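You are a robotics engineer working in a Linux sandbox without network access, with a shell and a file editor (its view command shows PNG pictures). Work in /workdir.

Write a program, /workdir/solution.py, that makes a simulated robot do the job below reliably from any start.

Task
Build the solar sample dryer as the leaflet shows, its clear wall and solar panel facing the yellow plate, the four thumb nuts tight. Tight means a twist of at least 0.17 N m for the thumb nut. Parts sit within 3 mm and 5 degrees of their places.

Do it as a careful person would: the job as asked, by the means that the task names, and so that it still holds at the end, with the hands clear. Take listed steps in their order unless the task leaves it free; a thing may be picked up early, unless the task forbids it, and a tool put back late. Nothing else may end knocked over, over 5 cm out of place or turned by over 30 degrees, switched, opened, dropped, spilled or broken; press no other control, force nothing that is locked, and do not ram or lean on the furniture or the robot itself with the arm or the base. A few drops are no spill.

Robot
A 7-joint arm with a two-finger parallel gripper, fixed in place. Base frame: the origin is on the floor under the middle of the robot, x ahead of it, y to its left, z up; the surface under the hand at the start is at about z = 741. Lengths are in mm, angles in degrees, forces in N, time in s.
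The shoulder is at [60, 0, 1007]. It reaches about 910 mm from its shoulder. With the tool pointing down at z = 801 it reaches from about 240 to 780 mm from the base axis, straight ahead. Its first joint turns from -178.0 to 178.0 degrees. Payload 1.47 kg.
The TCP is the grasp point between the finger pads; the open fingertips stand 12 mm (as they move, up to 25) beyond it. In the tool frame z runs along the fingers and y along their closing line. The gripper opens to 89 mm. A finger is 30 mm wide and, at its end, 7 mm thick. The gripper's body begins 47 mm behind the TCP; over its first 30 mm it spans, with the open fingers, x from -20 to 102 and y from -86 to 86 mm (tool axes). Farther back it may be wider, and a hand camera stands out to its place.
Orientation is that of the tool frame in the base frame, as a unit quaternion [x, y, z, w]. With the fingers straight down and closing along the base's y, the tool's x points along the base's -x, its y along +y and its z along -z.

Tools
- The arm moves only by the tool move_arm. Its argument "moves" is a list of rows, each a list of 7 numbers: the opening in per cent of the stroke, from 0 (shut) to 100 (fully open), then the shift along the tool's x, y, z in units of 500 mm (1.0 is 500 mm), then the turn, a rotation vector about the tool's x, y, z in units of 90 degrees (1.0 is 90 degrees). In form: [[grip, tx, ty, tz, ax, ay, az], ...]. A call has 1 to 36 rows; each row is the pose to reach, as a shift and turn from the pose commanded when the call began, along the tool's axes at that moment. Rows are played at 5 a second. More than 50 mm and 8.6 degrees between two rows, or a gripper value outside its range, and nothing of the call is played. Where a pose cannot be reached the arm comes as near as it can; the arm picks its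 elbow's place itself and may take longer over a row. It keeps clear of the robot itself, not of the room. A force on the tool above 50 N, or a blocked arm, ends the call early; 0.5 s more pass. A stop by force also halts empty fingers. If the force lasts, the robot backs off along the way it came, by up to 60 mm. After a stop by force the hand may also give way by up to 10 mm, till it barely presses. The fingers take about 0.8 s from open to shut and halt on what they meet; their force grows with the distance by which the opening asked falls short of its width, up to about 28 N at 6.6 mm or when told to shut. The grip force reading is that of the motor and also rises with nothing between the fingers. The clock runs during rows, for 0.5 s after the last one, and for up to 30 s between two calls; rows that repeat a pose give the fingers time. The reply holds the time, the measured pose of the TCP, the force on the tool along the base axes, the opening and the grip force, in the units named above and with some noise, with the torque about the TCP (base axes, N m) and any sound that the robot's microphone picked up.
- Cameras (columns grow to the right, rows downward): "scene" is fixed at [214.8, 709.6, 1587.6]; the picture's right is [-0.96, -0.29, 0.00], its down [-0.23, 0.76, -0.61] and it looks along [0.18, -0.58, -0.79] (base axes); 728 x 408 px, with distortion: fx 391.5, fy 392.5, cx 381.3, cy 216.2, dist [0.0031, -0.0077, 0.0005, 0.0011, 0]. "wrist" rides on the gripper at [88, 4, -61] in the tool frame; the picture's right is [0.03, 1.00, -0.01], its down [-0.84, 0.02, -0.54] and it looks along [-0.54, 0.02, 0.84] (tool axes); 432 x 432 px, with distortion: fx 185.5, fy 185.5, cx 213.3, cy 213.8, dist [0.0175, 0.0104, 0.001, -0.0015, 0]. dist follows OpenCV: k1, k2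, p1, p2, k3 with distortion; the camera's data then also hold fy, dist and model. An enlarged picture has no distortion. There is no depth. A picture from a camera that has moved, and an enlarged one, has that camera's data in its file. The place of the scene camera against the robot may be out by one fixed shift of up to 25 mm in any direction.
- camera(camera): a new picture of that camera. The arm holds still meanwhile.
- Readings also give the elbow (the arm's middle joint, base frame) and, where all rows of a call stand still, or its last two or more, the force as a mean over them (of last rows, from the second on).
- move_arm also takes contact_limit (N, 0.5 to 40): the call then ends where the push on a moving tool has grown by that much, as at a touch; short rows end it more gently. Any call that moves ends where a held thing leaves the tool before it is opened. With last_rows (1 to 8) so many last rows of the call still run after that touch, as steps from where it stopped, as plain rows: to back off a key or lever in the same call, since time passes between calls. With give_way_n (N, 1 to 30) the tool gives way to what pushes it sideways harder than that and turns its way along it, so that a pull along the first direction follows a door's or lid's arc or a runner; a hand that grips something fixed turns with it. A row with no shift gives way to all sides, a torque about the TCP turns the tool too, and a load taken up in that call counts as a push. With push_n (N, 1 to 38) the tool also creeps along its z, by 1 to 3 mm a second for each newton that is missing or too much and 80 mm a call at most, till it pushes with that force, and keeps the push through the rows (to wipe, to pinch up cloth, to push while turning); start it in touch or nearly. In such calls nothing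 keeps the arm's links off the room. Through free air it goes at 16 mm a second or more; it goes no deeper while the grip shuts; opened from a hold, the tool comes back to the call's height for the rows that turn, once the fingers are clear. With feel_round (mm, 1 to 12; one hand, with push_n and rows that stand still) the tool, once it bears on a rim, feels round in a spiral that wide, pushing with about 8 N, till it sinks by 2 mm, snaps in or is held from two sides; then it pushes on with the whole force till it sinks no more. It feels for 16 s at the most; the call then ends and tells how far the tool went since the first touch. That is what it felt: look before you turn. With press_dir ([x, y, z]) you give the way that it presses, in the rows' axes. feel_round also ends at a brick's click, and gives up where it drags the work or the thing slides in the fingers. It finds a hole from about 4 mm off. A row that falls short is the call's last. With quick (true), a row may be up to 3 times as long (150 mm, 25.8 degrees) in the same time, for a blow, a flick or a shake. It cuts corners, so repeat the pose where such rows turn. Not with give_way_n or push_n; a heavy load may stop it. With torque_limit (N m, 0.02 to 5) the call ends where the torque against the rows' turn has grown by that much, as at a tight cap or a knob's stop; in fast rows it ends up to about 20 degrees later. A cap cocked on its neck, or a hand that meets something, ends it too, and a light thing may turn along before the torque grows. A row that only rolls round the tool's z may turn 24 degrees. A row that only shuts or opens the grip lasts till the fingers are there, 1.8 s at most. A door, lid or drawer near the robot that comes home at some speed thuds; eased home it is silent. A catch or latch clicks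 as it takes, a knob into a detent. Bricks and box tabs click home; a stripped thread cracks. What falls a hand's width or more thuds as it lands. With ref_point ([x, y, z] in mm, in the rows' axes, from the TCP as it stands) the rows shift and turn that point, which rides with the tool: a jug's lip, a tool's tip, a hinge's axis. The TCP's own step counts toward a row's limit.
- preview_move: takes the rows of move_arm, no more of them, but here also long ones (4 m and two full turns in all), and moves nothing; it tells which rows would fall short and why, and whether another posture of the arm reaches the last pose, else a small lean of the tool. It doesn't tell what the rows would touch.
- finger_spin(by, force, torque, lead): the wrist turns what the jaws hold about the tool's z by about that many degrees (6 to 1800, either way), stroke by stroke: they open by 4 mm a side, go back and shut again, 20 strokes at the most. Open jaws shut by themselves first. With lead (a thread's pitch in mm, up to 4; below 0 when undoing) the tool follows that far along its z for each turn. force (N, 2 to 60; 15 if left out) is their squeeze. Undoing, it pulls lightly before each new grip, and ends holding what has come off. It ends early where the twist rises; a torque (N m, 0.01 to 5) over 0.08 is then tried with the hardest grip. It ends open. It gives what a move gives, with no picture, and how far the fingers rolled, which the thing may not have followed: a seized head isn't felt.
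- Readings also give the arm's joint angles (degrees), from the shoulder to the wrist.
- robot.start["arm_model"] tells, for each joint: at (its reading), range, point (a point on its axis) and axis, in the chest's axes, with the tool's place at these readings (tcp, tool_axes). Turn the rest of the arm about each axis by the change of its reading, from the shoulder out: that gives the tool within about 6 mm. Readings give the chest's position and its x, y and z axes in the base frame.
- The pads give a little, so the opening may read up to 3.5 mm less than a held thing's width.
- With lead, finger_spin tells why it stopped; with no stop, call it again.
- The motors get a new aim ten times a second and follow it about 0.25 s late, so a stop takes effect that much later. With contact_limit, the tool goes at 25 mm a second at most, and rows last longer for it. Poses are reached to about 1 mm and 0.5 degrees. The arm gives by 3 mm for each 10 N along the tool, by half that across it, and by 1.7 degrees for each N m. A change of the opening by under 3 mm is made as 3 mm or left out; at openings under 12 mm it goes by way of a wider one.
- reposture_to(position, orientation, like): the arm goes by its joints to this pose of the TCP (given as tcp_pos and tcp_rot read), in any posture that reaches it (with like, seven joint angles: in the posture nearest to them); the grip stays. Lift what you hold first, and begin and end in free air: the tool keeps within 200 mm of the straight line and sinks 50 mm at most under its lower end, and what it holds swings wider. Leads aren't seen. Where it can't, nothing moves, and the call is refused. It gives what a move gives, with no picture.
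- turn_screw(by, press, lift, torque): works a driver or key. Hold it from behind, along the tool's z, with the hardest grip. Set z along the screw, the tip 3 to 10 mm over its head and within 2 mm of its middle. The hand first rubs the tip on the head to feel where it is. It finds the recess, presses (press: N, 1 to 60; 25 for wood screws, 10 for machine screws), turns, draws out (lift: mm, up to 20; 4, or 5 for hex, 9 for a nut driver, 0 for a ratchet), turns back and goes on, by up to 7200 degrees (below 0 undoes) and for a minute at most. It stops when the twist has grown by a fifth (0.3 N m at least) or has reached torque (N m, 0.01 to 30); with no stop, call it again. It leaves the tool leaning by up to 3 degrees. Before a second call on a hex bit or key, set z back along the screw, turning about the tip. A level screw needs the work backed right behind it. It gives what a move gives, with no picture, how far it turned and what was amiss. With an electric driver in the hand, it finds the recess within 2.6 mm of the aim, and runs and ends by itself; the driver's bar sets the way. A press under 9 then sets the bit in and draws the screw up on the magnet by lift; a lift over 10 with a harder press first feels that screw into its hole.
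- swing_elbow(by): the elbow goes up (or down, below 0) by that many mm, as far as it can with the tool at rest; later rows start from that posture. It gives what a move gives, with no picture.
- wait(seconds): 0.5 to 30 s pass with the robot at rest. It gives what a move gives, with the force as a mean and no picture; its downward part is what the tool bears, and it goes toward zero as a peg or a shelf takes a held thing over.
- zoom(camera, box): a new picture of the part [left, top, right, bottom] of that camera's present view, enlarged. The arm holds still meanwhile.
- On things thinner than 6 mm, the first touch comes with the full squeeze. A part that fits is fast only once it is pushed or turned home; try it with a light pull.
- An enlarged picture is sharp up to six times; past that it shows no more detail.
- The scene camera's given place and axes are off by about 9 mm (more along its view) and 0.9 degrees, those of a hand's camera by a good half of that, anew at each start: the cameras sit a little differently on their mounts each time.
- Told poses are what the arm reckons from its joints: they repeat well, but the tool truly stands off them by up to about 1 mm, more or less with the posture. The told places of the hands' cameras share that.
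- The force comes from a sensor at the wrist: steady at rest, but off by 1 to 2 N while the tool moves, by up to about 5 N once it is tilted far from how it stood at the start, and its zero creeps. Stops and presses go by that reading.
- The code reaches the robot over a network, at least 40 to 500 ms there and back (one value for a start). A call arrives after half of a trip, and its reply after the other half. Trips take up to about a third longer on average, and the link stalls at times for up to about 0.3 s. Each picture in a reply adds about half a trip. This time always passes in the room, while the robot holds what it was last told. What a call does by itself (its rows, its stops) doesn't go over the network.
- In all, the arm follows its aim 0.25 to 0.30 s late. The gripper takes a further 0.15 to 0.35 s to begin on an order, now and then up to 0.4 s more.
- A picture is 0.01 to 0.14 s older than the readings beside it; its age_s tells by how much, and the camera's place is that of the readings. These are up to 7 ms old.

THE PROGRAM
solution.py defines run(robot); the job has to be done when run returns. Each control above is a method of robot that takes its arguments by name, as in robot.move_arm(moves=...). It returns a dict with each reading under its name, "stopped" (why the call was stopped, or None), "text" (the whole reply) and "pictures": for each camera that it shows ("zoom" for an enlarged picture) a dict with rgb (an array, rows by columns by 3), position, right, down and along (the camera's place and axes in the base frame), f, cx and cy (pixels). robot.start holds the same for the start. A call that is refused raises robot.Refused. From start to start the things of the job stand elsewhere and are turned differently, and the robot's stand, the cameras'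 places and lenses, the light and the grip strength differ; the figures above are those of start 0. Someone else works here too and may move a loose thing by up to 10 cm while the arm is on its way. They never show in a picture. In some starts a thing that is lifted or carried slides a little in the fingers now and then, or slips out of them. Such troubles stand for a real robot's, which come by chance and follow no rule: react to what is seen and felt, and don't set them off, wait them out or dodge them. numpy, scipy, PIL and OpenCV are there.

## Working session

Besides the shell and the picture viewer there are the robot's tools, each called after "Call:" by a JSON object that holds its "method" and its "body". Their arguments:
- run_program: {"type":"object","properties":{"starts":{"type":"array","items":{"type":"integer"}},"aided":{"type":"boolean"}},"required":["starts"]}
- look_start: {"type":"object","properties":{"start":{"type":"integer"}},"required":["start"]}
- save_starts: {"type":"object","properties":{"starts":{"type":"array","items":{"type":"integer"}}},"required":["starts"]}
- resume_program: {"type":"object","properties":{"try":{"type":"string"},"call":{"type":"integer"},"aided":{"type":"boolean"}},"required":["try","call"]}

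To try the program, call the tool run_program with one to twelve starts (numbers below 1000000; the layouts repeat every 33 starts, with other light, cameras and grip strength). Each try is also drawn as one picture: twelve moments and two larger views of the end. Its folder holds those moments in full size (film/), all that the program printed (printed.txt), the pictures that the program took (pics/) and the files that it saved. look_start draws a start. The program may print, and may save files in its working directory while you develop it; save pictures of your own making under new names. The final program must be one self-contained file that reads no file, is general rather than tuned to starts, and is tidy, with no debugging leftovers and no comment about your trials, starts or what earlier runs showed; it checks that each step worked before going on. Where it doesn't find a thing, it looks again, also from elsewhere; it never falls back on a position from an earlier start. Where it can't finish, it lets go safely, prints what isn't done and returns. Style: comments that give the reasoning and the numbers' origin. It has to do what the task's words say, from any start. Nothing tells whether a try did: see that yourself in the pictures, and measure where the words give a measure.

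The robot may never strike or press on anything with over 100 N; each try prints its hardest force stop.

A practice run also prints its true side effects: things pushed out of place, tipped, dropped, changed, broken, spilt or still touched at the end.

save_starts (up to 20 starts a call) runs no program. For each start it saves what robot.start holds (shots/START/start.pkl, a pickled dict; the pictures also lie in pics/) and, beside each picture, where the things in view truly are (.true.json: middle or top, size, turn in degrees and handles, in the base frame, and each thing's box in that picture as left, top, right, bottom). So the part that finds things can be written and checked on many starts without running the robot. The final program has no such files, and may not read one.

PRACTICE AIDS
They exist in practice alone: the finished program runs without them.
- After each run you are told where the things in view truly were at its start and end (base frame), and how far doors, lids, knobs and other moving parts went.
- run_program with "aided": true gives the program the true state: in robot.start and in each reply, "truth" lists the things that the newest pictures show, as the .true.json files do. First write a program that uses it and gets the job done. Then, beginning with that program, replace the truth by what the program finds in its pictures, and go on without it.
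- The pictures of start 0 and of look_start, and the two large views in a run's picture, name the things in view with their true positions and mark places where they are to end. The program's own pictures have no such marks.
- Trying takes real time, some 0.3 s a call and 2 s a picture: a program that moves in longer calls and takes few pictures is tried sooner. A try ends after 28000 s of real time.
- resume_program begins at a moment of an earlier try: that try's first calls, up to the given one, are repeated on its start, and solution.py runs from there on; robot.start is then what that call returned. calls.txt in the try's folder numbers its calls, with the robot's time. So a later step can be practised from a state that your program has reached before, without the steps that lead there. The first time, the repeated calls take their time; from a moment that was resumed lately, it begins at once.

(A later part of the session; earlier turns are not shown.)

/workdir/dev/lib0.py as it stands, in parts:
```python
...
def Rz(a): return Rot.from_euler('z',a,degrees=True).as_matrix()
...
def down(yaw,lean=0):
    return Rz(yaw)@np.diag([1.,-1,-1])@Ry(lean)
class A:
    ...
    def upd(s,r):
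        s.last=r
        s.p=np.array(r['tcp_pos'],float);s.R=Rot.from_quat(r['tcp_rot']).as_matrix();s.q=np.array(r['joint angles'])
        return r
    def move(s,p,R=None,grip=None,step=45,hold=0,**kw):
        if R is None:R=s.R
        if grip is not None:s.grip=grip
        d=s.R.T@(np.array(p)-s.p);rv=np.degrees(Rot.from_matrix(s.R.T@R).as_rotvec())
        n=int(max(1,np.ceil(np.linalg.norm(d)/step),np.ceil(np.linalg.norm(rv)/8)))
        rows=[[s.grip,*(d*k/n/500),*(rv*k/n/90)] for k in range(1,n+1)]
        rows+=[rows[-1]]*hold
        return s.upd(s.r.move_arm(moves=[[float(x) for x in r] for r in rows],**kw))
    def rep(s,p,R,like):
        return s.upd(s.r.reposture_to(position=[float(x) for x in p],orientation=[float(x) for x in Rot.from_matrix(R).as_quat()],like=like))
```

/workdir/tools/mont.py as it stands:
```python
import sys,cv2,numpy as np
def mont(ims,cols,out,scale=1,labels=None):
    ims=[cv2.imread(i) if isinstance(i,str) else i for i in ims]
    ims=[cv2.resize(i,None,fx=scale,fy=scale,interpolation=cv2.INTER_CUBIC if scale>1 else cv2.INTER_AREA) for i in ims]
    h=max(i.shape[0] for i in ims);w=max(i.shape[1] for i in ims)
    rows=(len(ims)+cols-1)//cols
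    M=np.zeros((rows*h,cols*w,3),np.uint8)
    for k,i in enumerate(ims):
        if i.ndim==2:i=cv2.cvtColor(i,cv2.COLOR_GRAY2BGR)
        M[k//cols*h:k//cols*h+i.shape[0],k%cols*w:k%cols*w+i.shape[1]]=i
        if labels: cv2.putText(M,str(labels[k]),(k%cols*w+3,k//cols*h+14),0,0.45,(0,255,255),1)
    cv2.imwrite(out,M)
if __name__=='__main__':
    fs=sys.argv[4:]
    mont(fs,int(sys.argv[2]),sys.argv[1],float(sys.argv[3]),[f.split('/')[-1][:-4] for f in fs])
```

```bash
cd /workdir; R=runs/003_start0; grep -v chest $R/printed.txt | cut -c1-200| grep -v "elbow\|ft_t\|tcp_rot" | paste -sd' ' | sed 's/time:/\ntime:/g' | cut -c1-260; grep -o "\]\] .*" $R/printed.txt | head; ls $R/pics/*.png | xargs -n1 basename | paste -sd' '; cat $R/calls.txt | head -5
```

```text
time: 3.3 tcp_pos: [430.1, 0.3, 1050.3] contact_force: [0.0, 0.0, -0.2] gripper_width: 88.8 grip_force: 0.1 joint angles: [0.4, -21.2, -0.2, 124.3, -0.2, 76.9, 0.4] 
time: 4.9 tcp_pos: [403.9, -62.9, 989.1] contact_force: [0.2, -0.3, -0.4] gripper_width: 88.8 grip_force: 0.2 joint angles: [-3.3, -49.9, -11.0, 165.4, -2.1, 31.8, -11.6] joints allow a turn about the tool's z of: [80.0, -210.0] 
time: 7.3 tcp_pos: [243.4, -168.9, 902.4] contact_force: [-0.3, -0.5, -0.3] gripper_width: 88.8 grip_force: 0.0 joint angles: [-21.9, -93.5, -64.4, 177.8, -50.1, 64.3, -26.6] joints allow a turn about the tool's z of: [50.0, -160.0] 
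time: 9.4 tcp_pos: [315.4, -310.1, 930.4] contact_force: [-0.1, 0.1, -0.6] gripper_width: 88.8 grip_force: 0.1 joint angles: [2.6, -48.8, -61.5, 157.2, -69.4, 32.5, 34.5] joints allow a turn about the tool's z of: [240.0, -210.0] 
time: 10.3 tcp_pos: [312.6, -310.7, 899.4] contact_force: [0.2, -0.2, -0.4] gripper_width: 88.8 grip_force: 0.0 joint angles: [4.2, -44.1, -68.5, 158.2, -76.1, 25.6, 38.2] joints allow a turn about the tool's z of: [240.0, -210.0] 
time: 12.0 tcp_pos: [491.1, -421.2, 892.6] contact_force: [-0.1, 0.0, -0.8] gripper_width: 88.8 grip_force: 0.1 joint angles: [69.8, -39.0, -111.5, 118.4, -74.1, 27.2, 45.9] joints allow a turn about the tool's z of: [190.0, -220.0] 
time: 14.7 tcp_pos: [512.6, -499.3, 858.1] contact_force: [-0.1, -0.5, 0.3] gripper_width: 88.8 grip_force: 0.1 joint angles: [119.4, -75.5, -128.1, 20.9, -36.2, 99.5, 51.6] out of reach, approached as far as the arm can: row 10 (row 10: the arm is stretched; 
time: 17.4 tcp_pos: [464.5, -470.9, 856.0] contact_force: [0.3, -0.2, -0.1] gripper_width: 88.8 grip_force: 0.0 joint angles: [79.3, -47.0, -122.2, 98.0, -27.8, 46.4, 132.2] joints allow a turn about the tool's z of: [70.0, -320.0] 
time: 20.7 tcp_pos: [550.8, -489.7, 938.8] contact_force: [-0.1, -0.4, 0.2] gripper_width: 88.8 grip_force: 0.0 joint angles: [122.7, -68.4, -124.1, 22.4, -43.5, 98.4, 44.1] out of reach, approached as far as the arm can: row 12 (row 12: the arm is stretched; 
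time: 27.0 tcp_pos: [430.2, 0.7, 1049.8] contact_force: [0.0, -0.1, -0.1] mean force: [0.08, -0.13, -0.08] gripper_width: 88.8 grip_force: 0.1 joint angles: [73.2, -43.0, -52.2, 122.1, -32.7, 88.1, 31.3] joints allow a turn about the tool's z of: [170.0, -240.
time: 28.6 tcp_pos: [429.5, -0.6, 1049.8] contact_force: [-0.1, -0.2, 0.0] mean force: [0.04, -0.12, -0.14] gripper_width: 52.8 grip_force: 0.0 joint angles: [73.0, -43.2, -52.1, 122.2, -32.8, 88.1, 31.2] joints allow a turn about the tool's z of: [170.0, -240
time: 30.2 tcp_pos: [430.3, 0.6, 1049.5] contact_force: [0.2, -0.2, 0.1] mean force: [0.17, -0.1, 0.12] gripper_width: 26.9 grip_force: 0.0 joint angles: [73.2, -43.1, -52.4, 122.0, -32.4, 88.0, 31.1] joints allow a turn about the tool's z of: [170.0, -240.0] 
time: 31.8 tcp_pos: [430.4, -0.3, 1050.7] contact_force: [0.0, 0.0, 0.1] mean force: [0.03, -0.08, -0.01] gripper_width: 0.0 grip_force: 22.9 joint angles: [73.2, -43.0, -52.2, 121.9, -32.7, 88.2, 30.7] joints allow a turn about the tool's z of: [170.0, -240.0
time: 36.6 tcp_pos: [430.2, 0.7, 1050.0] contact_force: [0.1, 0.0, -0.1] mean force: [0.11, -0.02, 0.08] gripper_width: 88.3 grip_force: 0.0 joint angles: [93.5, -64.4, -53.9, 119.5, -48.9, 104.4, -58.4] joints allow a turn about the tool's z of: [270.0, -140.
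time: 38.1 tcp_pos: [430.6, -0.4, 1049.8] contact_force: [0.2, -0.3, 0.1] mean force: [0.21, -0.17, 0.04] gripper_width: 53.6 grip_force: 0.0 joint angles: [93.3, -64.3, -53.9, 119.5, -48.9, 104.4, -58.1] joints allow a turn about the tool's z of: [270.0, -140
time: 39.6 tcp_pos: [429.8, -0.8, 1050.0] contact_force: [0.3, 0.0, 0.0] mean force: [0.27, -0.06, 0.1] gripper_width: 26.4 grip_force: 0.0 joint angles: [93.5, -64.1, -54.1, 119.2, -48.6, 104.7, -58.1] joints allow a turn about the tool's z of: [270.0, -140.0
time: 41.1 tcp_pos: [429.4, 0.7, 1049.6] contact_force: [0.2, 0.0, 0.2] mean force: [0.23, -0.08, 0.25] gripper_width: 0.0 grip_force: 23.3 joint angles: [93.3, -64.4, -53.8, 119.7, -48.8, 104.4, -58.4] joints allow a turn about the tool's z of: [270.0, -140.0
]] 1.4383611679077148
]] [] 2.123027801513672
]] [] 3.6472692489624023
]] [] 5.1901185512542725
]] [] 5.977831602096558
]] [] 7.015435457229614
]] [] 8.64283561706543
]] [] 10.594687223434448
]] [] 12.51904034614563
000_scene.png 000_wrist.png 003_zoom.png 006_zoom.png 008_zoom.png 010_zoom.png 012_zoom.png 015_zoom.png 017_zoom.png 020_zoom.png 024_zoom.png 025_wrist.png 027_zoom.png 028_wrist.png 030_zoom.png 031_wrist.png 033_zoom.png 034_wrist.png 038_zoom.png 040_zoom.png 042_zoom.png 045_zoom.png
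1 3.3 s reposture_to
2 4.9 s move_arm
3 5.0 s zoom
4 7.3 s move_arm
5 7.4 s zoom
```

```bash
cd /workdir; R=runs/003_start0/pics; python3 tools/mont.py v/a.png 4 1.1 $R/0{03,06,08,10,12,15,17,20}_zoom.png;  python3 tools/mont.py v/b.png 4 0.65 $R/0{24,27,30,33,38,40,42,45}_zoom.png $R/0{25,28,31,34}_wrist.png
```

```text
(no output)
```

View /workdir/v/a.png

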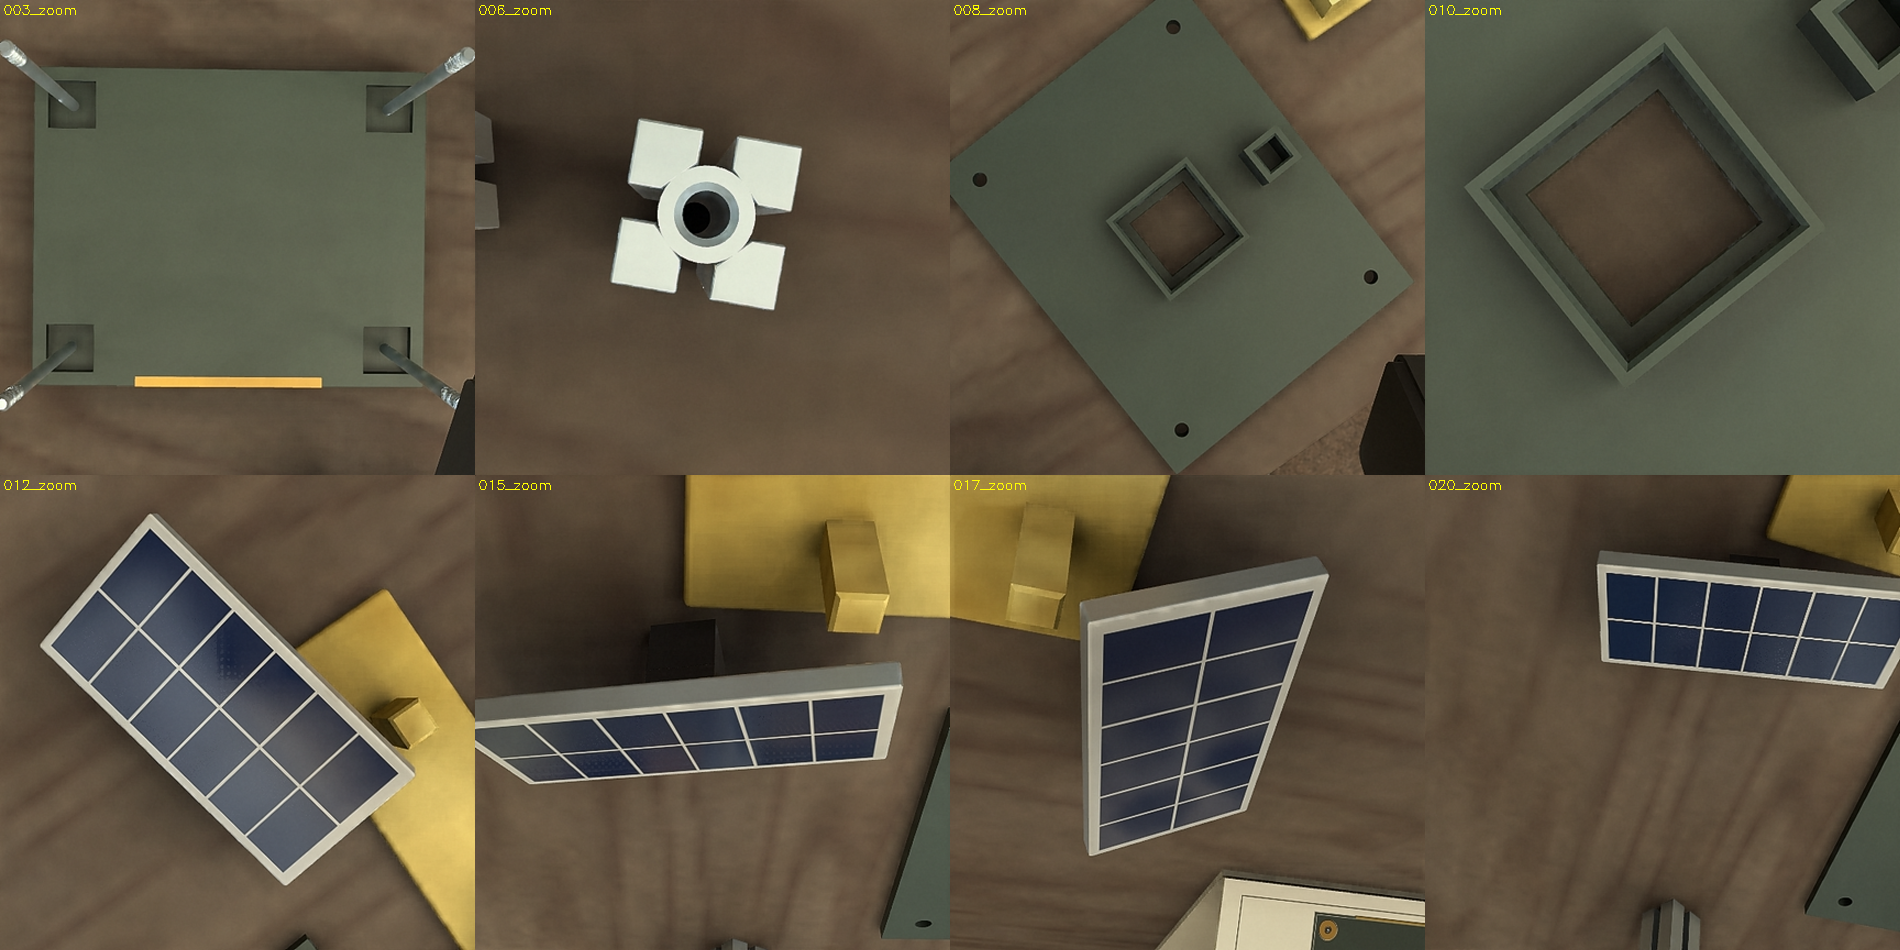

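View /workdir/v/b.png

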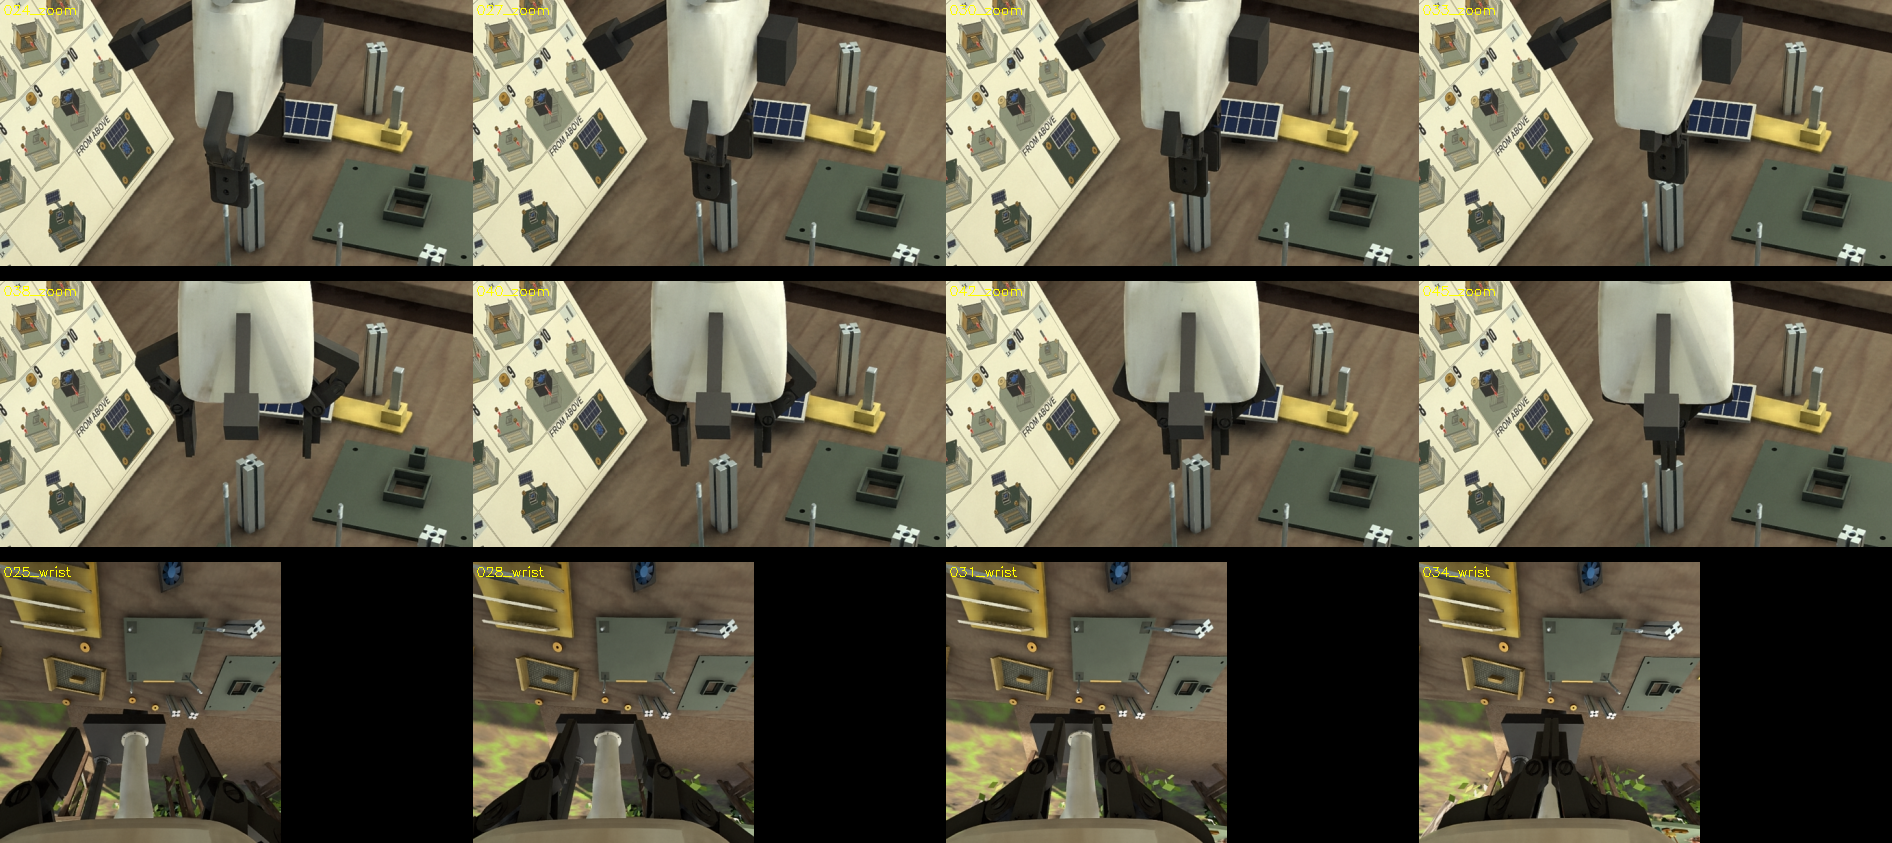

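```bash
cd /workdir; cat dev/lib0.py > solution.py; cat >> solution.py <<'E'
def proj(p,X):
    d=np.array(X)-p['position'];z=d@p['along']
    return p['cx']+p['f']*(d@p['right'])/z,p['cy']+p['f']*(d@p['down'])/z
def run(robot):
    a=A(robot)
    sc=robot.start['pictures']['scene']
    T={t['name']:t for t in robot.start['truth']}
    for n in ('solar panel','square mast'):
        u,v=proj(sc,T[n]['centre']);v=min(v,373)
        robot.zoom(camera='scene',box=[u-60,v-34,u+60,v+34])
    b=np.array(T['dryer base']['centre']);az=np.degrees(np.arctan2(b[1],b[0]-60))
    r=a.rep([b[0],b[1],1050],down(az),[az,0,0,110,0,70,0])
    w=robot.start['pictures']['wrist'];R0=Rot.from_quat(robot.start['tcp_rot']).as_matrix()
    cp=R0.T@(w['position']-robot.start['tcp_pos']);ca=R0.T@w['along']
    if abs(b[0]-445)<1:
        p0=a.p.copy();c=np.zeros(3)
        for d in [(0,0,0),(0,0,0),(0,.3,0),(0,.3,0),(0,.3,0),(0,.3,0),(0,0,0),(0,-.3,0),(0,-.3,0),(0,-.3,0),(0,-.3,0),(0,20,0),(0,0,0),(0,-20,0),(0,0,0),(.3,0,0),(.3,0,0),(.3,0,0),(-.3,0,0),(-.3,0,0),(-.3,0,0),(0,0,40),(0,0,0),(0,0,-40),(0,0,0),(40,0,0),(0,0,0),(-40,0,0),(0,0,0)]:
            c+=d
            a.upd(robot.move_arm(moves=[[100,d[0]/500,d[1]/500,d[2]/500,0,0,0]]))
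            print(d,np.round(a.R.T@(a.p-p0)-c,2),a.last['tcp_rot'],a.last['time'])
        a.move([560,-100,1000],down(0,-25))
        robot.camera(camera='wrist')
        for x in (100,200):
            for y in (0,100):robot.zoom(camera='wrist',box=[x,y,x+130,y+130])
    else:
        pt=np.array(T['solar panel']['centre']);az=np.degrees(np.arctan2(pt[1],pt[0]-60))
        a.move([60+500*np.cos(np.radians(az)),500*np.sin(np.radians(az)),1050],down(az))
        a.move(pt+Rz(az)@[-150,0,130],down(az,-25))
        p=robot.camera(camera='wrist')['pictures']['wrist'];u,v=proj(p,pt)
        robot.zoom(camera='wrist',box=[u-70,v-70,u+70,v+70])
    print(' '*3000)
E
```

```text
(no output)
```

Call:
{"method": "run_program", "body": {"starts": [0,4,8,16], "aided": true}}

```text
start 0: the program ran to its end; ended at 28 s after 38 calls; force stops 0; side effects: none; picture: runs/004_start0/film.png
truly, at the start (base frame, mm): dryer base middle [445.0, -73.0, 804.0], turned -90.0 degrees; grooved post middle [285.0, -177.0, 787.0], turned 171.0 degrees; grooved post middle [433.0, -547.0, 787.0], turned 27.0 degrees; grooved post middle [508.0, -237.0, 787.0], turned 141.0 degrees; grooved post middle [293.0, -122.0, 787.0], turned -175.0 degrees; louvred wall middle [505.0, 177.0, 788.0], turned -95.0 degrees; louvred wall middle [539.0, 174.0, 788.0], turned -95.0 degrees; clear wall middle [574.0, 171.0, 788.0], turned -95.0 degrees; black wall middle [609.0, 168.0, 788.0], turned -95.0 degrees; drying screen middle [366.0, 176.0, 760.0], turned -103.0 degrees; drying screen middle [455.0, 451.0, 760.0], turned -126.0 degrees; dryer roof middle [340.0, -344.0, 754.0], turned 179.0 degrees; dryer fan middle [600.0, -71.0, 755.0], turned -162.0 degrees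; square mast middle [389.0, -485.0, 783.0], turned -95.0 degrees; solar panel middle [517.0, -453.0, 763.0], turned -174.0 degrees; thumb nut middle [457.0, 137.0, 748.0], turned 68.0 degrees
truly, at the end (base frame, mm): dryer base middle [445.0, -73.0, 804.0], turned -90.0 degrees; grooved post middle [285.0, -177.0, 787.0], turned 171.0 degrees; grooved post middle [433.0, -547.0, 787.0], turned 27.0 degrees; grooved post middle [508.0, -237.0, 787.0], turned 141.0 degrees; grooved post middle [293.0, -122.0, 787.0], turned -175.0 degrees; louvred wall middle [505.0, 177.0, 788.0], turned -95.0 degrees; louvred wall middle [539.0, 174.0, 788.0], turned -95.0 degrees; clear wall middle [574.0, 171.0, 788.0], turned -95.0 degrees; black wall middle [609.0, 168.0, 788.0], turned -95.0 degrees; drying screen middle [366.0, 176.0, 760.0], turned -103.0 degrees; drying screen middle [455.0, 451.0, 760.0], turned -126.0 degrees; dryer roof middle [340.0, -344.0, 754.0], turned 179.0 degrees; dryer fan middle [600.0, -71.0, 755.0], turned -162.0 degrees; square mast middle [389.0, -485.0, 783.0], turned -95.0 degrees; solar panel middle [517.0, -453.0, 763.0], turned -174.0 degrees; thumb nut middle [457.0, 137.0, 748.0], turned 68.0 degrees

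start 4: the program crashed; ended at 8 s after 7 calls; force stops 0; side effects: none; picture: runs/004_start4/film.png
truly, at the start (base frame, mm): dryer base middle [390.0, 460.0, 809.0], turned 33.0 degrees; grooved post middle [738.0, 195.0, 793.0], turned -38.0 degrees; grooved post middle [735.0, -10.0, 793.0], turned -17.0 degrees; grooved post middle [231.0, 251.0, 793.0], turned 62.0 degrees; grooved post middle [578.0, 9.0, 793.0], turned 136.0 degrees; louvred wall middle [212.0, 540.0, 794.0], turned -44.0 degrees; louvred wall middle [235.0, 564.0, 794.0], turned -44.0 degrees; clear wall middle [259.0, 588.0, 794.0], turned -44.0 degrees; black wall middle [282.0, 612.0, 794.0], turned -44.0 degrees; drying screen middle [147.0, 424.0, 767.0], turned -52.0 degrees; drying screen middle [-81.0, 611.0, 767.0], turned 107.0 degrees; dryer roof middle [473.0, 126.0, 761.0], turned -36.0 degrees; dryer fan middle [555.0, 314.0, 762.0], turned 151.0 degrees; square mast middle [661.0, 56.0, 790.0], turned -26.0 degrees; solar panel middle [700.0, 287.0, 770.0], turned 35.0 degrees; thumb nut middle [210.0, 474.0, 756.0], turned 114.0 degrees
truly, at the end (base frame, mm): dryer base middle [390.0, 460.0, 809.0], turned 33.0 degrees; grooved post middle [738.0, 195.0, 793.0], turned -38.0 degrees; grooved post middle [735.0, -10.0, 793.0], turned -17.0 degrees; grooved post middle [231.0, 251.0, 793.0], turned 62.0 degrees; grooved post middle [578.0, 9.0, 793.0], turned 136.0 degrees; louvred wall middle [212.0, 540.0, 794.0], turned -44.0 degrees; louvred wall middle [235.0, 564.0, 794.0], turned -44.0 degrees; clear wall middle [259.0, 588.0, 794.0], turned -44.0 degrees; black wall middle [282.0, 612.0, 794.0], turned -44.0 degrees; drying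 screen middle [147.0, 424.0, 767.0], turned -52.0 degrees; drying screen middle [-81.0, 611.0, 767.0], turned 107.0 degrees; dryer roof middle [473.0, 126.0, 761.0], turned -36.0 degrees; dryer fan middle [555.0, 314.0, 762.0], turned 151.0 degrees; square mast middle [661.0, 56.0, 790.0], turned -26.0 degrees; solar panel middle [700.0, 287.0, 770.0], turned 35.0 degrees; thumb nut middle [210.0, 474.0, 756.0], turned 114.0 degrees
Traceback (most recent call last):
  File "solution.py", line 54, in run
    robot.zoom(camera='wrist',box=[u-70,v-70,u+70,v+70])
    ~~~~~~~~~~^^^^^^^^^^^^^^^^^^^^^^^^^^^^^^^^^^^^^^^^^^
Refused: -386.6472419284429 is not a number from 0 to 432

start 8: the program crashed; ended at 11 s after 7 calls; force stops 0; side effects: none; picture: runs/004_start8/film.png
truly, at the start (base frame, mm): dryer base middle [505.0, 309.0, 808.0], turned -42.0 degrees; grooved post middle [648.0, 341.0, 791.0], turned -28.0 degrees; grooved post middle [432.0, 145.0, 791.0], turned -11.0 degrees; grooved post middle [632.0, 174.0, 791.0], turned -81.0 degrees; grooved post middle [749.0, 24.0, 791.0], turned 170.0 degrees; louvred wall middle [384.0, 520.0, 792.0], turned -57.0 degrees; louvred wall middle [414.0, 540.0, 792.0], turned -57.0 degrees; clear wall middle [444.0, 559.0, 792.0], turned -57.0 degrees; black wall middle [475.0, 578.0, 792.0], turned -57.0 degrees; drying screen middle [295.0, 412.0, 763.0], turned -67.0 degrees; drying screen middle [285.0, 689.0, 763.0], turned -105.0 degrees; dryer roof middle [563.0, 15.0, 757.0], turned -48.0 degrees; dryer fan middle [713.0, 155.0, 758.0], turned -158.0 degrees; square mast middle [699.0, -74.0, 787.0], turned -57.0 degrees; solar panel middle [831.0, -43.0, 763.0], turned -64.0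 degrees; thumb nut middle [316.0, 217.0, 751.0], turned -178.0 degrees
truly, at the end (base frame, mm): dryer base middle [505.0, 309.0, 808.0], turned -42.0 degrees; grooved post middle [648.0, 341.0, 791.0], turned -28.0 degrees; grooved post middle [432.0, 145.0, 791.0], turned -11.0 degrees; grooved post middle [632.0, 174.0, 791.0], turned -81.0 degrees; grooved post middle [749.0, 24.0, 791.0], turned 170.0 degrees; drying screen middle [295.0, 412.0, 763.0], turned -67.0 degrees; drying screen middle [285.0, 689.0, 763.0], turned -105.0 degrees; dryer roof middle [563.0, 15.0, 757.0], turned -48.0 degrees; dryer fan middle [713.0, 155.0, 758.0], turned -158.0 degrees; square mast middle [699.0, -74.0, 787.0], turned -57.0 degrees; solar panel middle [831.0, -43.0, 763.0], turned -64.0 degrees; thumb nut middle [316.0, 217.0, 751.0], turned -178.0 degrees; thumb nut middle [364.0, 209.0, 751.0], turned 96.0 degrees; thumb nut middle [344.0, 314.0, 751.0], turned -19.0 degrees; thumb nut middle [192.0, 405.0, 751.0], turned -16.0 degrees
Traceback (most recent call last):
  File "solution.py", line 54, in run
    robot.zoom(camera='wrist',box=[u-70,v-70,u+70,v+70])
    ~~~~~~~~~~^^^^^^^^^^^^^^^^^^^^^^^^^^^^^^^^^^^^^^^^^^
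Refused: -420.2007338254829 is not a number from 0 to 432

start 16: the program crashed; ended at 10 s after 7 calls; force stops 0; side effects: none; picture: runs/004_start16/film.png
truly, at the start (base frame, mm): dryer base middle [283.0, 469.0, 801.0], turned -36.0 degrees; grooved post middle [391.0, 541.0, 785.0], turned -127.0 degrees; grooved post middle [539.0, 159.0, 785.0], turned 173.0 degrees; grooved post middle [106.0, 371.0, 785.0], turned 116.0 degrees; grooved post middle [730.0, 265.0, 785.0], turned -103.0 degrees; louvred wall middle [72.0, 633.0, 786.0], turned -33.0 degrees; louvred wall middle [91.0, 662.0, 786.0], turned -33.0 degrees; clear wall middle [109.0, 690.0, 786.0], turned -33.0 degrees; black wall middle [128.0, 718.0, 786.0], turned -33.0 degrees; drying screen middle [37.0, 482.0, 759.0], turned -122.0 degrees; drying screen middle [-112.0, 678.0, 759.0], turned 40.0 degrees; dryer roof middle [430.0, 257.0, 753.0], turned -41.0 degrees; dryer fan middle [681.0, 511.0, 754.0], turned 117.0 degrees; square mast middle [601.0, 219.0, 782.0], turned -33.0 degrees; solar panel middle [689.0, 360.0, 758.0], turned -13.0 degrees; thumb nut middle [188.0, 387.0, 747.0], turned 0.0 degrees
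truly, at the end (base frame, mm): dryer base middle [283.0, 469.0, 801.0], turned -36.0 degrees; grooved post middle [391.0, 541.0, 785.0], turned -127.0 degrees; grooved post middle [539.0, 159.0, 785.0], turned 173.0 degrees; grooved post middle [106.0, 371.0, 785.0], turned 116.0 degrees; grooved post middle [730.0, 265.0, 785.0], turned -103.0 degrees; drying screen middle [37.0, 482.0, 759.0], turned -122.0 degrees; drying screen middle [-112.0, 678.0, 759.0], turned 40.0 degrees; dryer roof middle [430.0, 257.0, 753.0], turned -41.0 degrees; dryer fan middle [681.0, 511.0, 754.0], turned 117.0 degrees; square mast middle [601.0, 219.0, 782.0], turned -33.0 degrees; solar panel middle [689.0, 360.0, 758.0], turned -13.0 degrees; thumb nut middle [188.0, 387.0, 747.0], turned 0.0 degrees; thumb nut middle [106.0, 414.0, 747.0], turned -64.0 degrees; thumb nut middle [272.0, 321.0, 747.0], turned 53.0 degrees
Traceback (most recent call last):
  File "solution.py", line 54, in run
    robot.zoom(camera='wrist',box=[u-70,v-70,u+70,v+70])
    ~~~~~~~~~~^^^^^^^^^^^^^^^^^^^^^^^^^^^^^^^^^^^^^^^^^^
Refused: -377.913534004364 is not a number from 0 to 432
```

```bash
cd /workdir; head -30 runs/004_start0/printed.txt | cut -c1-90; python3 tools/mont.py v/a.png 3 0.8 runs/004_start{4,8,16}/pics/001_zoom.png runs/004_start{4,8,16}/pics/002_zoom.png
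```

```text
(0, 0, 0) [-0.14  0.33 -0.2 ] [0.996, -0.094, 0.001, 0.0] 4.3
(0, 0, 0) [-0.14  0.33 -0.2 ] [0.996, -0.094, 0.001, 0.0] 5.1
(0, 0.3, 0) [-0.14  0.03 -0.2 ] [0.996, -0.094, 0.001, 0.0] 5.9
(0, 0.3, 0) [-0.14 -0.27 -0.2 ] [0.996, -0.094, 0.001, 0.0] 6.7
(0, 0.3, 0) [-0.58  0.84 -0.1 ] [0.996, -0.094, 0.001, 0.0] 7.5
(0, 0.3, 0) [-0.51  0.42 -0.1 ] [0.996, -0.094, 0.001, 0.0] 8.2
(0, 0, 0) [-0.51  0.42 -0.1 ] [0.996, -0.094, 0.001, 0.0] 9.0
(0, -0.3, 0) [-0.51  0.72 -0.1 ] [0.996, -0.094, 0.001, 0.0] 9.8
(0, -0.3, 0) [-0.16 -0.37 -0.1 ] [0.996, -0.094, 0.0, 0.0] 10.6
(0, -0.3, 0) [-0.14  0.03 -0.1 ] [0.996, -0.094, 0.001, 0.0] 11.4
(0, -0.3, 0) [-0.14  0.33 -0.1 ] [0.996, -0.094, 0.001, 0.0] 12.2
(0, 20, 0) [-0.29  0.41 -0.2 ] [0.996, -0.094, 0.001, 0.0] 12.9
(0, 0, 0) [-0.4   0.33 -0.2 ] [0.996, -0.094, 0.001, 0.0] 13.7
(0, -20, 0) [-0.77  0.25 -0.  ] [0.995, -0.095, 0.001, 0.001] 14.5
(0, 0, 0) [-0.75  0.35  0.1 ] [0.996, -0.094, 0.001, 0.0] 15.3
(0.3, 0, 0) [-1.05  0.35 -0.  ] [0.996, -0.094, 0.001, 0.0] 16.1
(0.3, 0, 0) [-0.21 -0.07 -0.2 ] [0.996, -0.094, 0.0, 0.0] 16.9
(0.3, 0, 0) [-0.59  0.04 -0.3 ] [0.996, -0.094, 0.001, 0.0] 17.7
(-0.3, 0, 0) [-0.29  0.04 -0.2 ] [0.996, -0.094, 0.001, 0.0] 18.4
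(-0.3, 0, 0) [ 0.01  0.04 -0.3 ] [0.996, -0.094, 0.001, 0.0] 19.2
(-0.3, 0, 0) [-0.63  0.43 -0.2 ] [0.996, -0.094, 0.001, 0.0] 20.0
(0, 0, 40) [-0.26  0.14 -0.6 ] [0.996, -0.094, 0.001, 0.0] 20.8
(0, 0, 0) [-0.45  0.18  0.1 ] [0.996, -0.094, 0.001, 0.0] 21.6
(0, 0, -40) [-0.75  0.35 -0.4 ] [0.996, -0.094, 0.001, 0.0] 22.4
(0, 0, 0) [-0.51  0.51 -0.1 ] [0.996, -0.094, 0.001, 0.0] 23.2
(40, 0, 0) [0.38 0.35 0.42] [0.996, -0.094, -0.001, 0.0] 23.9
(0, 0, 0) [-0.33  0.38  0.58] [0.996, -0.094, 0.001, 0.0] 24.7
(-40, 0, 0) [-0.32 -0.04  0.7 ] [0.996, -0.094, 0.002, 0.0] 25.5
(0, 0, 0) [ 0.2  -0.04  0.4 ] [0.996, -0.094, 0.001, 0.0] 26.3
                                                                                          
```

View /workdir/v/a.png

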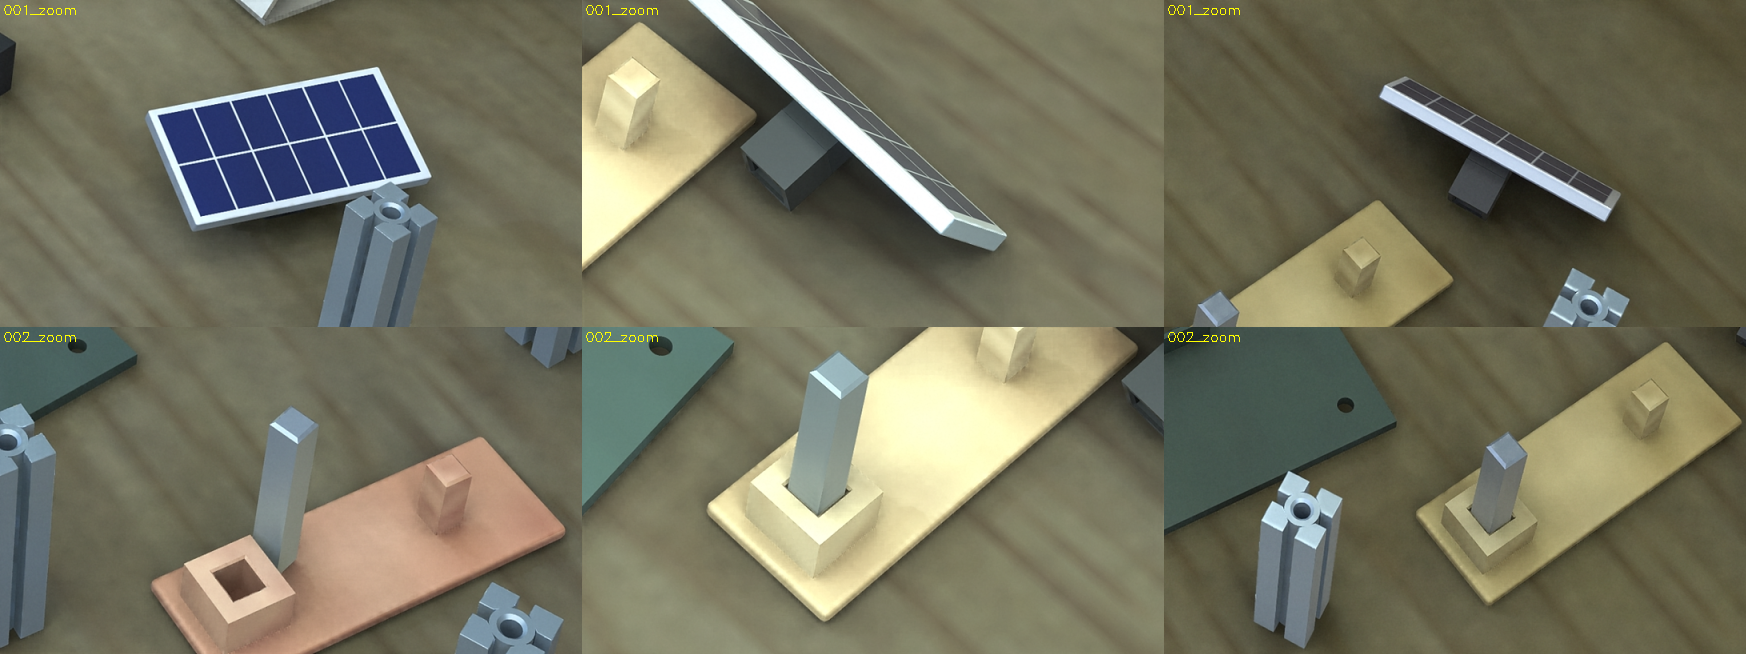

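```bash
cd /workdir; mkdir -p src
cat > src/a_base.py <<'E'
"""Builds the solar sample dryer."""
import itertools

import cv2
import numpy as np
from scipy.spatial.transform import Rotation

UP = np.array([0.0, 0.0, 1.0])


# ---------------------------------------------------------------------------------------------
# Poses: 4 x 4 matrices, lengths in mm, angles in degrees
# ---------------------------------------------------------------------------------------------

def shift(x=0.0, y=0.0, z=0.0):
    pose = np.eye(4)
    pose[:3, 3] = x, y, z
    return pose


def turn(x=0.0, y=0.0, z=0.0):
    """The pose that turns by this rotation vector."""
    pose = np.eye(4)
    pose[:3, :3] = cv2.Rodrigues(np.radians([float(x), float(y), float(z)]))[0]
    return pose


def inv(pose):
    out = np.eye(4)
    out[:3, :3] = pose[:3, :3].T
    out[:3, 3] = -pose[:3, :3].T @ pose[:3, 3]
    return out


def apply(pose, points):
    return np.asarray(points, float) @ pose[:3, :3].T + pose[:3, 3]


def to_twist(pose):
    """Shift and rotation vector of a pose, as six numbers."""
    return np.r_[pose[:3, 3], Rotation.from_matrix(pose[:3, :3]).as_rotvec(degrees=True)]


def from_twist(six):
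    return shift(*six[:3]) @ turn(*six[3:6])


def gap(a, b):
    """Distance and angle between two poses."""
    six = to_twist(inv(a) @ b)
    return np.linalg.norm(six[:3]), np.linalg.norm(six[3:])


def raised(pose, height):
    return shift(z=height) @ pose


def unit(v):
    v = np.asarray(v, float)
    return v / (np.linalg.norm(v, axis=-1, keepdims=True) + 1e-12)


def heading(v):
    return np.degrees(np.arctan2(v[1], v[0]))


def angle_between(a, b):
    return np.degrees(np.arccos(np.clip(unit(a) @ unit(b), -1, 1)))


def wrap(angle, period=360.0):
    return (angle + period / 2) % period - period / 2


def pointing_down(point, yaw, lean=0.0):
    """A tool pose with the camera on the side `yaw`; `lean` swings the fingers to that side."""
    return shift(*point) @ turn(z=yaw) @ turn(x=180) @ turn(y=lean)


class Trouble(Exception):
    """A step did not work out."""


E
cat > dev/arm1.py <<'E'
SHOULDER = np.array([60.0, 0.0, 1007.0])
UPPER_ARM, UPPER_BEND = 297.7, 10.16
FOREARM, FORE_BEND = 351.2, 12.75
WRIST_ASIDE, WRIST_BEHIND = 76.0, 247.0
def posture(pose):
    x, z, tcp = pose[:3, 0], pose[:3, 2], pose[:3, 3] - SHOULDER
    fore = unit(tcp * [1, 1, 0])
    for _ in range(8):
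        aside = unit(fore - z * (fore @ z))
        wrist = tcp - WRIST_BEHIND * z - WRIST_ASIDE * aside
        span = np.linalg.norm(wrist)
        d = np.clip(span, 100, UPPER_ARM + FOREARM - 0.01)
        elbow = np.degrees(np.arccos((UPPER_ARM**2 + FOREARM**2 - d * d) / (2 * UPPER_ARM * FOREARM)))
        lift = np.degrees(np.arccos((UPPER_ARM**2 + d * d - FOREARM**2) / (2 * UPPER_ARM * d)))
        j2 = angle_between(wrist, UP) - lift - UPPER_BEND
        j4 = 180 - elbow + UPPER_BEND + FORE_BEND
        out = unit(wrist * [1, 1, 0])
        fore = unit(fore + out * np.sin(np.radians(j2 + j4)) + UP * np.cos(np.radians(j2 + j4)))
    hinge, side = unit(np.cross(fore, z)), np.cross(UP, out)
    j5 = np.degrees(np.arctan2(np.cross(side, hinge) @ fore, side @ hinge))
    j7 = np.degrees(np.arctan2(np.cross(aside, x) @ z, aside @ x))
    return np.array([heading(wrist), j2, 0, j4, j5, angle_between(fore, z), j7]), span
def polar(pose):
    d = pose[:3, 3] - SHOULDER
    az = heading(d)
    local = (turn(x=180) @ turn(z=-az) @ pose)[:3, :3]
    tilt = unit(np.cross(UP, local[:, 2])) * angle_between(UP, local[:, 2])
    roll = heading(turn(*-tilt)[:3, :3] @ local[:, 0])
    return np.array([az, np.hypot(d[0], d[1]), pose[2, 3], tilt[0], tilt[1], roll])
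def from_polar(p):
    return shift(*SHOULDER[:2]) @ turn(z=p[0]) @ shift(p[1], 0, p[2]) @ turn(x=180) @ turn(p[3], p[4]) @ turn(z=p[5])
def campose(p):
    T=np.eye(4);T[:3,0]=p['right'];T[:3,1]=p['down'];T[:3,2]=p['along'];T[:3,3]=p['position'];return T
class Arm:
    def __init__(s,robot):
        s.robot=robot;s.read(robot.start);s.aim=s.pose.copy();s.grip=100
    def read(s,r):
        s.last=r;s.pose=shift(*r['tcp_pos']);s.pose[:3,:3]=Rotation.from_quat(r['tcp_rot']).as_matrix();s.q=np.array(r['joint angles']);return r
    def play(s,poses,**kw):
        while poses:
            n=min(len(poses),12)
            part,poses=poses[:n],poses[n:]
            rows=[[float(s.grip)]+[float(v) for v in to_twist(inv(s.aim)@p)/[500,500,500,90,90,90]] for p in part]
            r=s.read(s.robot.move_arm(moves=rows,**kw));s.aim=part[-1]
            if r['stopped'] or gap(s.aim,s.pose)[0]>3:
                print('STOP',r['text']);s.aim=s.pose.copy();return r
        return r
    def travel(s,goal):
        a,b=polar(s.aim),polar(goal)
        n=1
        while True:
            ps=[from_polar(a+(b-a)*k/n) for k in range(n+1)]
            if all(g[0]<45 and g[1]<7.5 for g in (gap(p,q) for p,q in zip(ps,ps[1:]))):break
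            n+=1
        s.play(ps[1:]+[goal])
        like=posture(goal)[0]
        if abs(s.q[2])>25:
            print('reposture',s.q,like.round())
            s.rep(goal)
    def rep(s,goal):
        s.read(s.robot.reposture_to(position=goal[:3,3].tolist(),orientation=Rotation.from_matrix(goal[:3,:3]).as_quat().tolist(),like=posture(goal)[0].tolist()));s.aim=goal
E
cat > dev/collect.py <<'E'
import pickle
def run(robot):
    a=Arm(robot);w=robot.start['pictures']['wrist'];mount=inv(a.pose)@campose(w);f=w['f']
    out=[];truth={}
    def note(r):
        for t in r.get('truth',[]):truth[(t['name'],tuple(t['centre']))]=t
    note(robot.start)
    def zoom(tag,pt,half):
        c=apply(inv(a.pose@mount),pt);u=w['cx']+f*c[0]/c[2];v=w['cy']+f*c[1]/c[2];h=min(215,max(36,f*half))
        u=np.clip(u,h,432-h);v=np.clip(v,h,432-h)
        r=robot.zoom(camera='wrist',box=[float(x) for x in(u-h,v-h,u+h,v+h)]);note(r);out.append((tag,r['pictures']['zoom'],a.pose.copy(),a.last['gripper_width']))
    def cam_at(pt,yaw,lean):
        T=pointing_down([0,0,0],yaw,lean);T[:3,3]=np.array(pt)-T[:3,:3]@mount[:3,3];return T
    def ring(az,r,z):return [60+r*np.cos(np.radians(az)),r*np.sin(np.radians(az)),z]
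    pitch=angle_between(mount[:3,2],UP)
    az0=polar(a.pose)[0]
    a.rep(cam_at(ring(az0,480,1160),az0,pitch-10))
    for az in (75,45,15,-15):
        a.travel(cam_at(ring(az,500,1180),az,pitch-10));zoom('wide',ring(az,500,741),0.75)
    T={t['name']:t for t in truth.values()}
    b=np.array(T['dryer base']['centre']);b[2]=760;az=heading(b-SHOULDER)
    for yaw,lean,off,h in ((0,25,0,340),(-80,20,0,330),(-130,0,90,300),(0,0,70,300),(0,45,-130,290),(80,20,0,330),(130,0,90,300),(30,25,0,430)):
        a.travel(cam_at(b+turn(z=az+yaw)[:3,:3]@[off,0,h],az+yaw,lean));zoom('cal',b+[0,0,20],165/h)
        print(a.q,posture(a.aim)[0].round())
    for az in np.arange(105,-66,-21.25):
        a.travel(cam_at(ring(az,350,1150),az,pitch-15));zoom('survey',ring(az,350,741),0.55)
    for az in np.arange(-65,106,13):
        a.travel(cam_at(ring(az,650,1190),az,pitch-10));zoom('survey',ring(az,670,741),0.52)
    sc=robot.start['pictures']['scene']
    def szoom(tag,pt,half):
        c=apply(inv(campose(sc)),pt);u=sc['cx']+sc['f']*c[0]/c[2];v=sc['cy']+sc['f']*c[1]/c[2];h=max(34,sc['f']*half/c[2]);v=np.clip(v,h,408-h);u=np.clip(u,h,728-h)
        r=robot.zoom(camera='scene',box=[float(x) for x in(u-h,v-h,u+h,v+h)]);out.append((tag,r['pictures']['zoom'],a.pose.copy(),89))
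    szoom('sbase',b+[0,0,40],170);szoom('spanel',T['solar panel']['centre'],80)
    bench=T['black wall']['yaw'];bench=wrap(bench+90,180)
    szoom('sleaf',b+turn(z=bench)[:3,:3]@[300,0,120],260)
    for n in ('solar panel','square mast','dryer roof','dryer fan','grooved post','thumb nut','black wall','drying screen'):
        p=np.array(T[n]['centre']);az=heading(p-SHOULDER);r=np.linalg.norm((p-SHOULDER)[:2]);size=np.linalg.norm(T[n]['size'])/2+25
        if n=='black wall':p=p-50*turn(z=bench)[:3,0];size=130
        if n=='square mast':size=120
        for da in(-60,60):
            c=np.array(ring(az+np.degrees(da/r),np.clip(r-30,330,690),1040))
            a.travel(cam_at(c,az,pitch-10+np.clip((r-700)/6,0,30)-(10 if r<350 else 0)));zoom(n,p,size/np.linalg.norm(c-p))
    a.travel(from_polar([20,420,1050,0,0,0]))
    for g in (100,60,30,5):
        a.grip=g;a.play([a.aim]*4)
        r=robot.zoom(camera='wrist',box=[16,32,416,432]);out.append(('fingers',r['pictures']['zoom'],a.pose.copy(),a.last['gripper_width']))
    pickle.dump((out,list(truth.values()),mount),open('data.pkl','wb'))
    print(' '*3000)
E
cat src/a_base.py dev/arm1.py dev/collect.py > solution.py
```

```text
(no output)
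```

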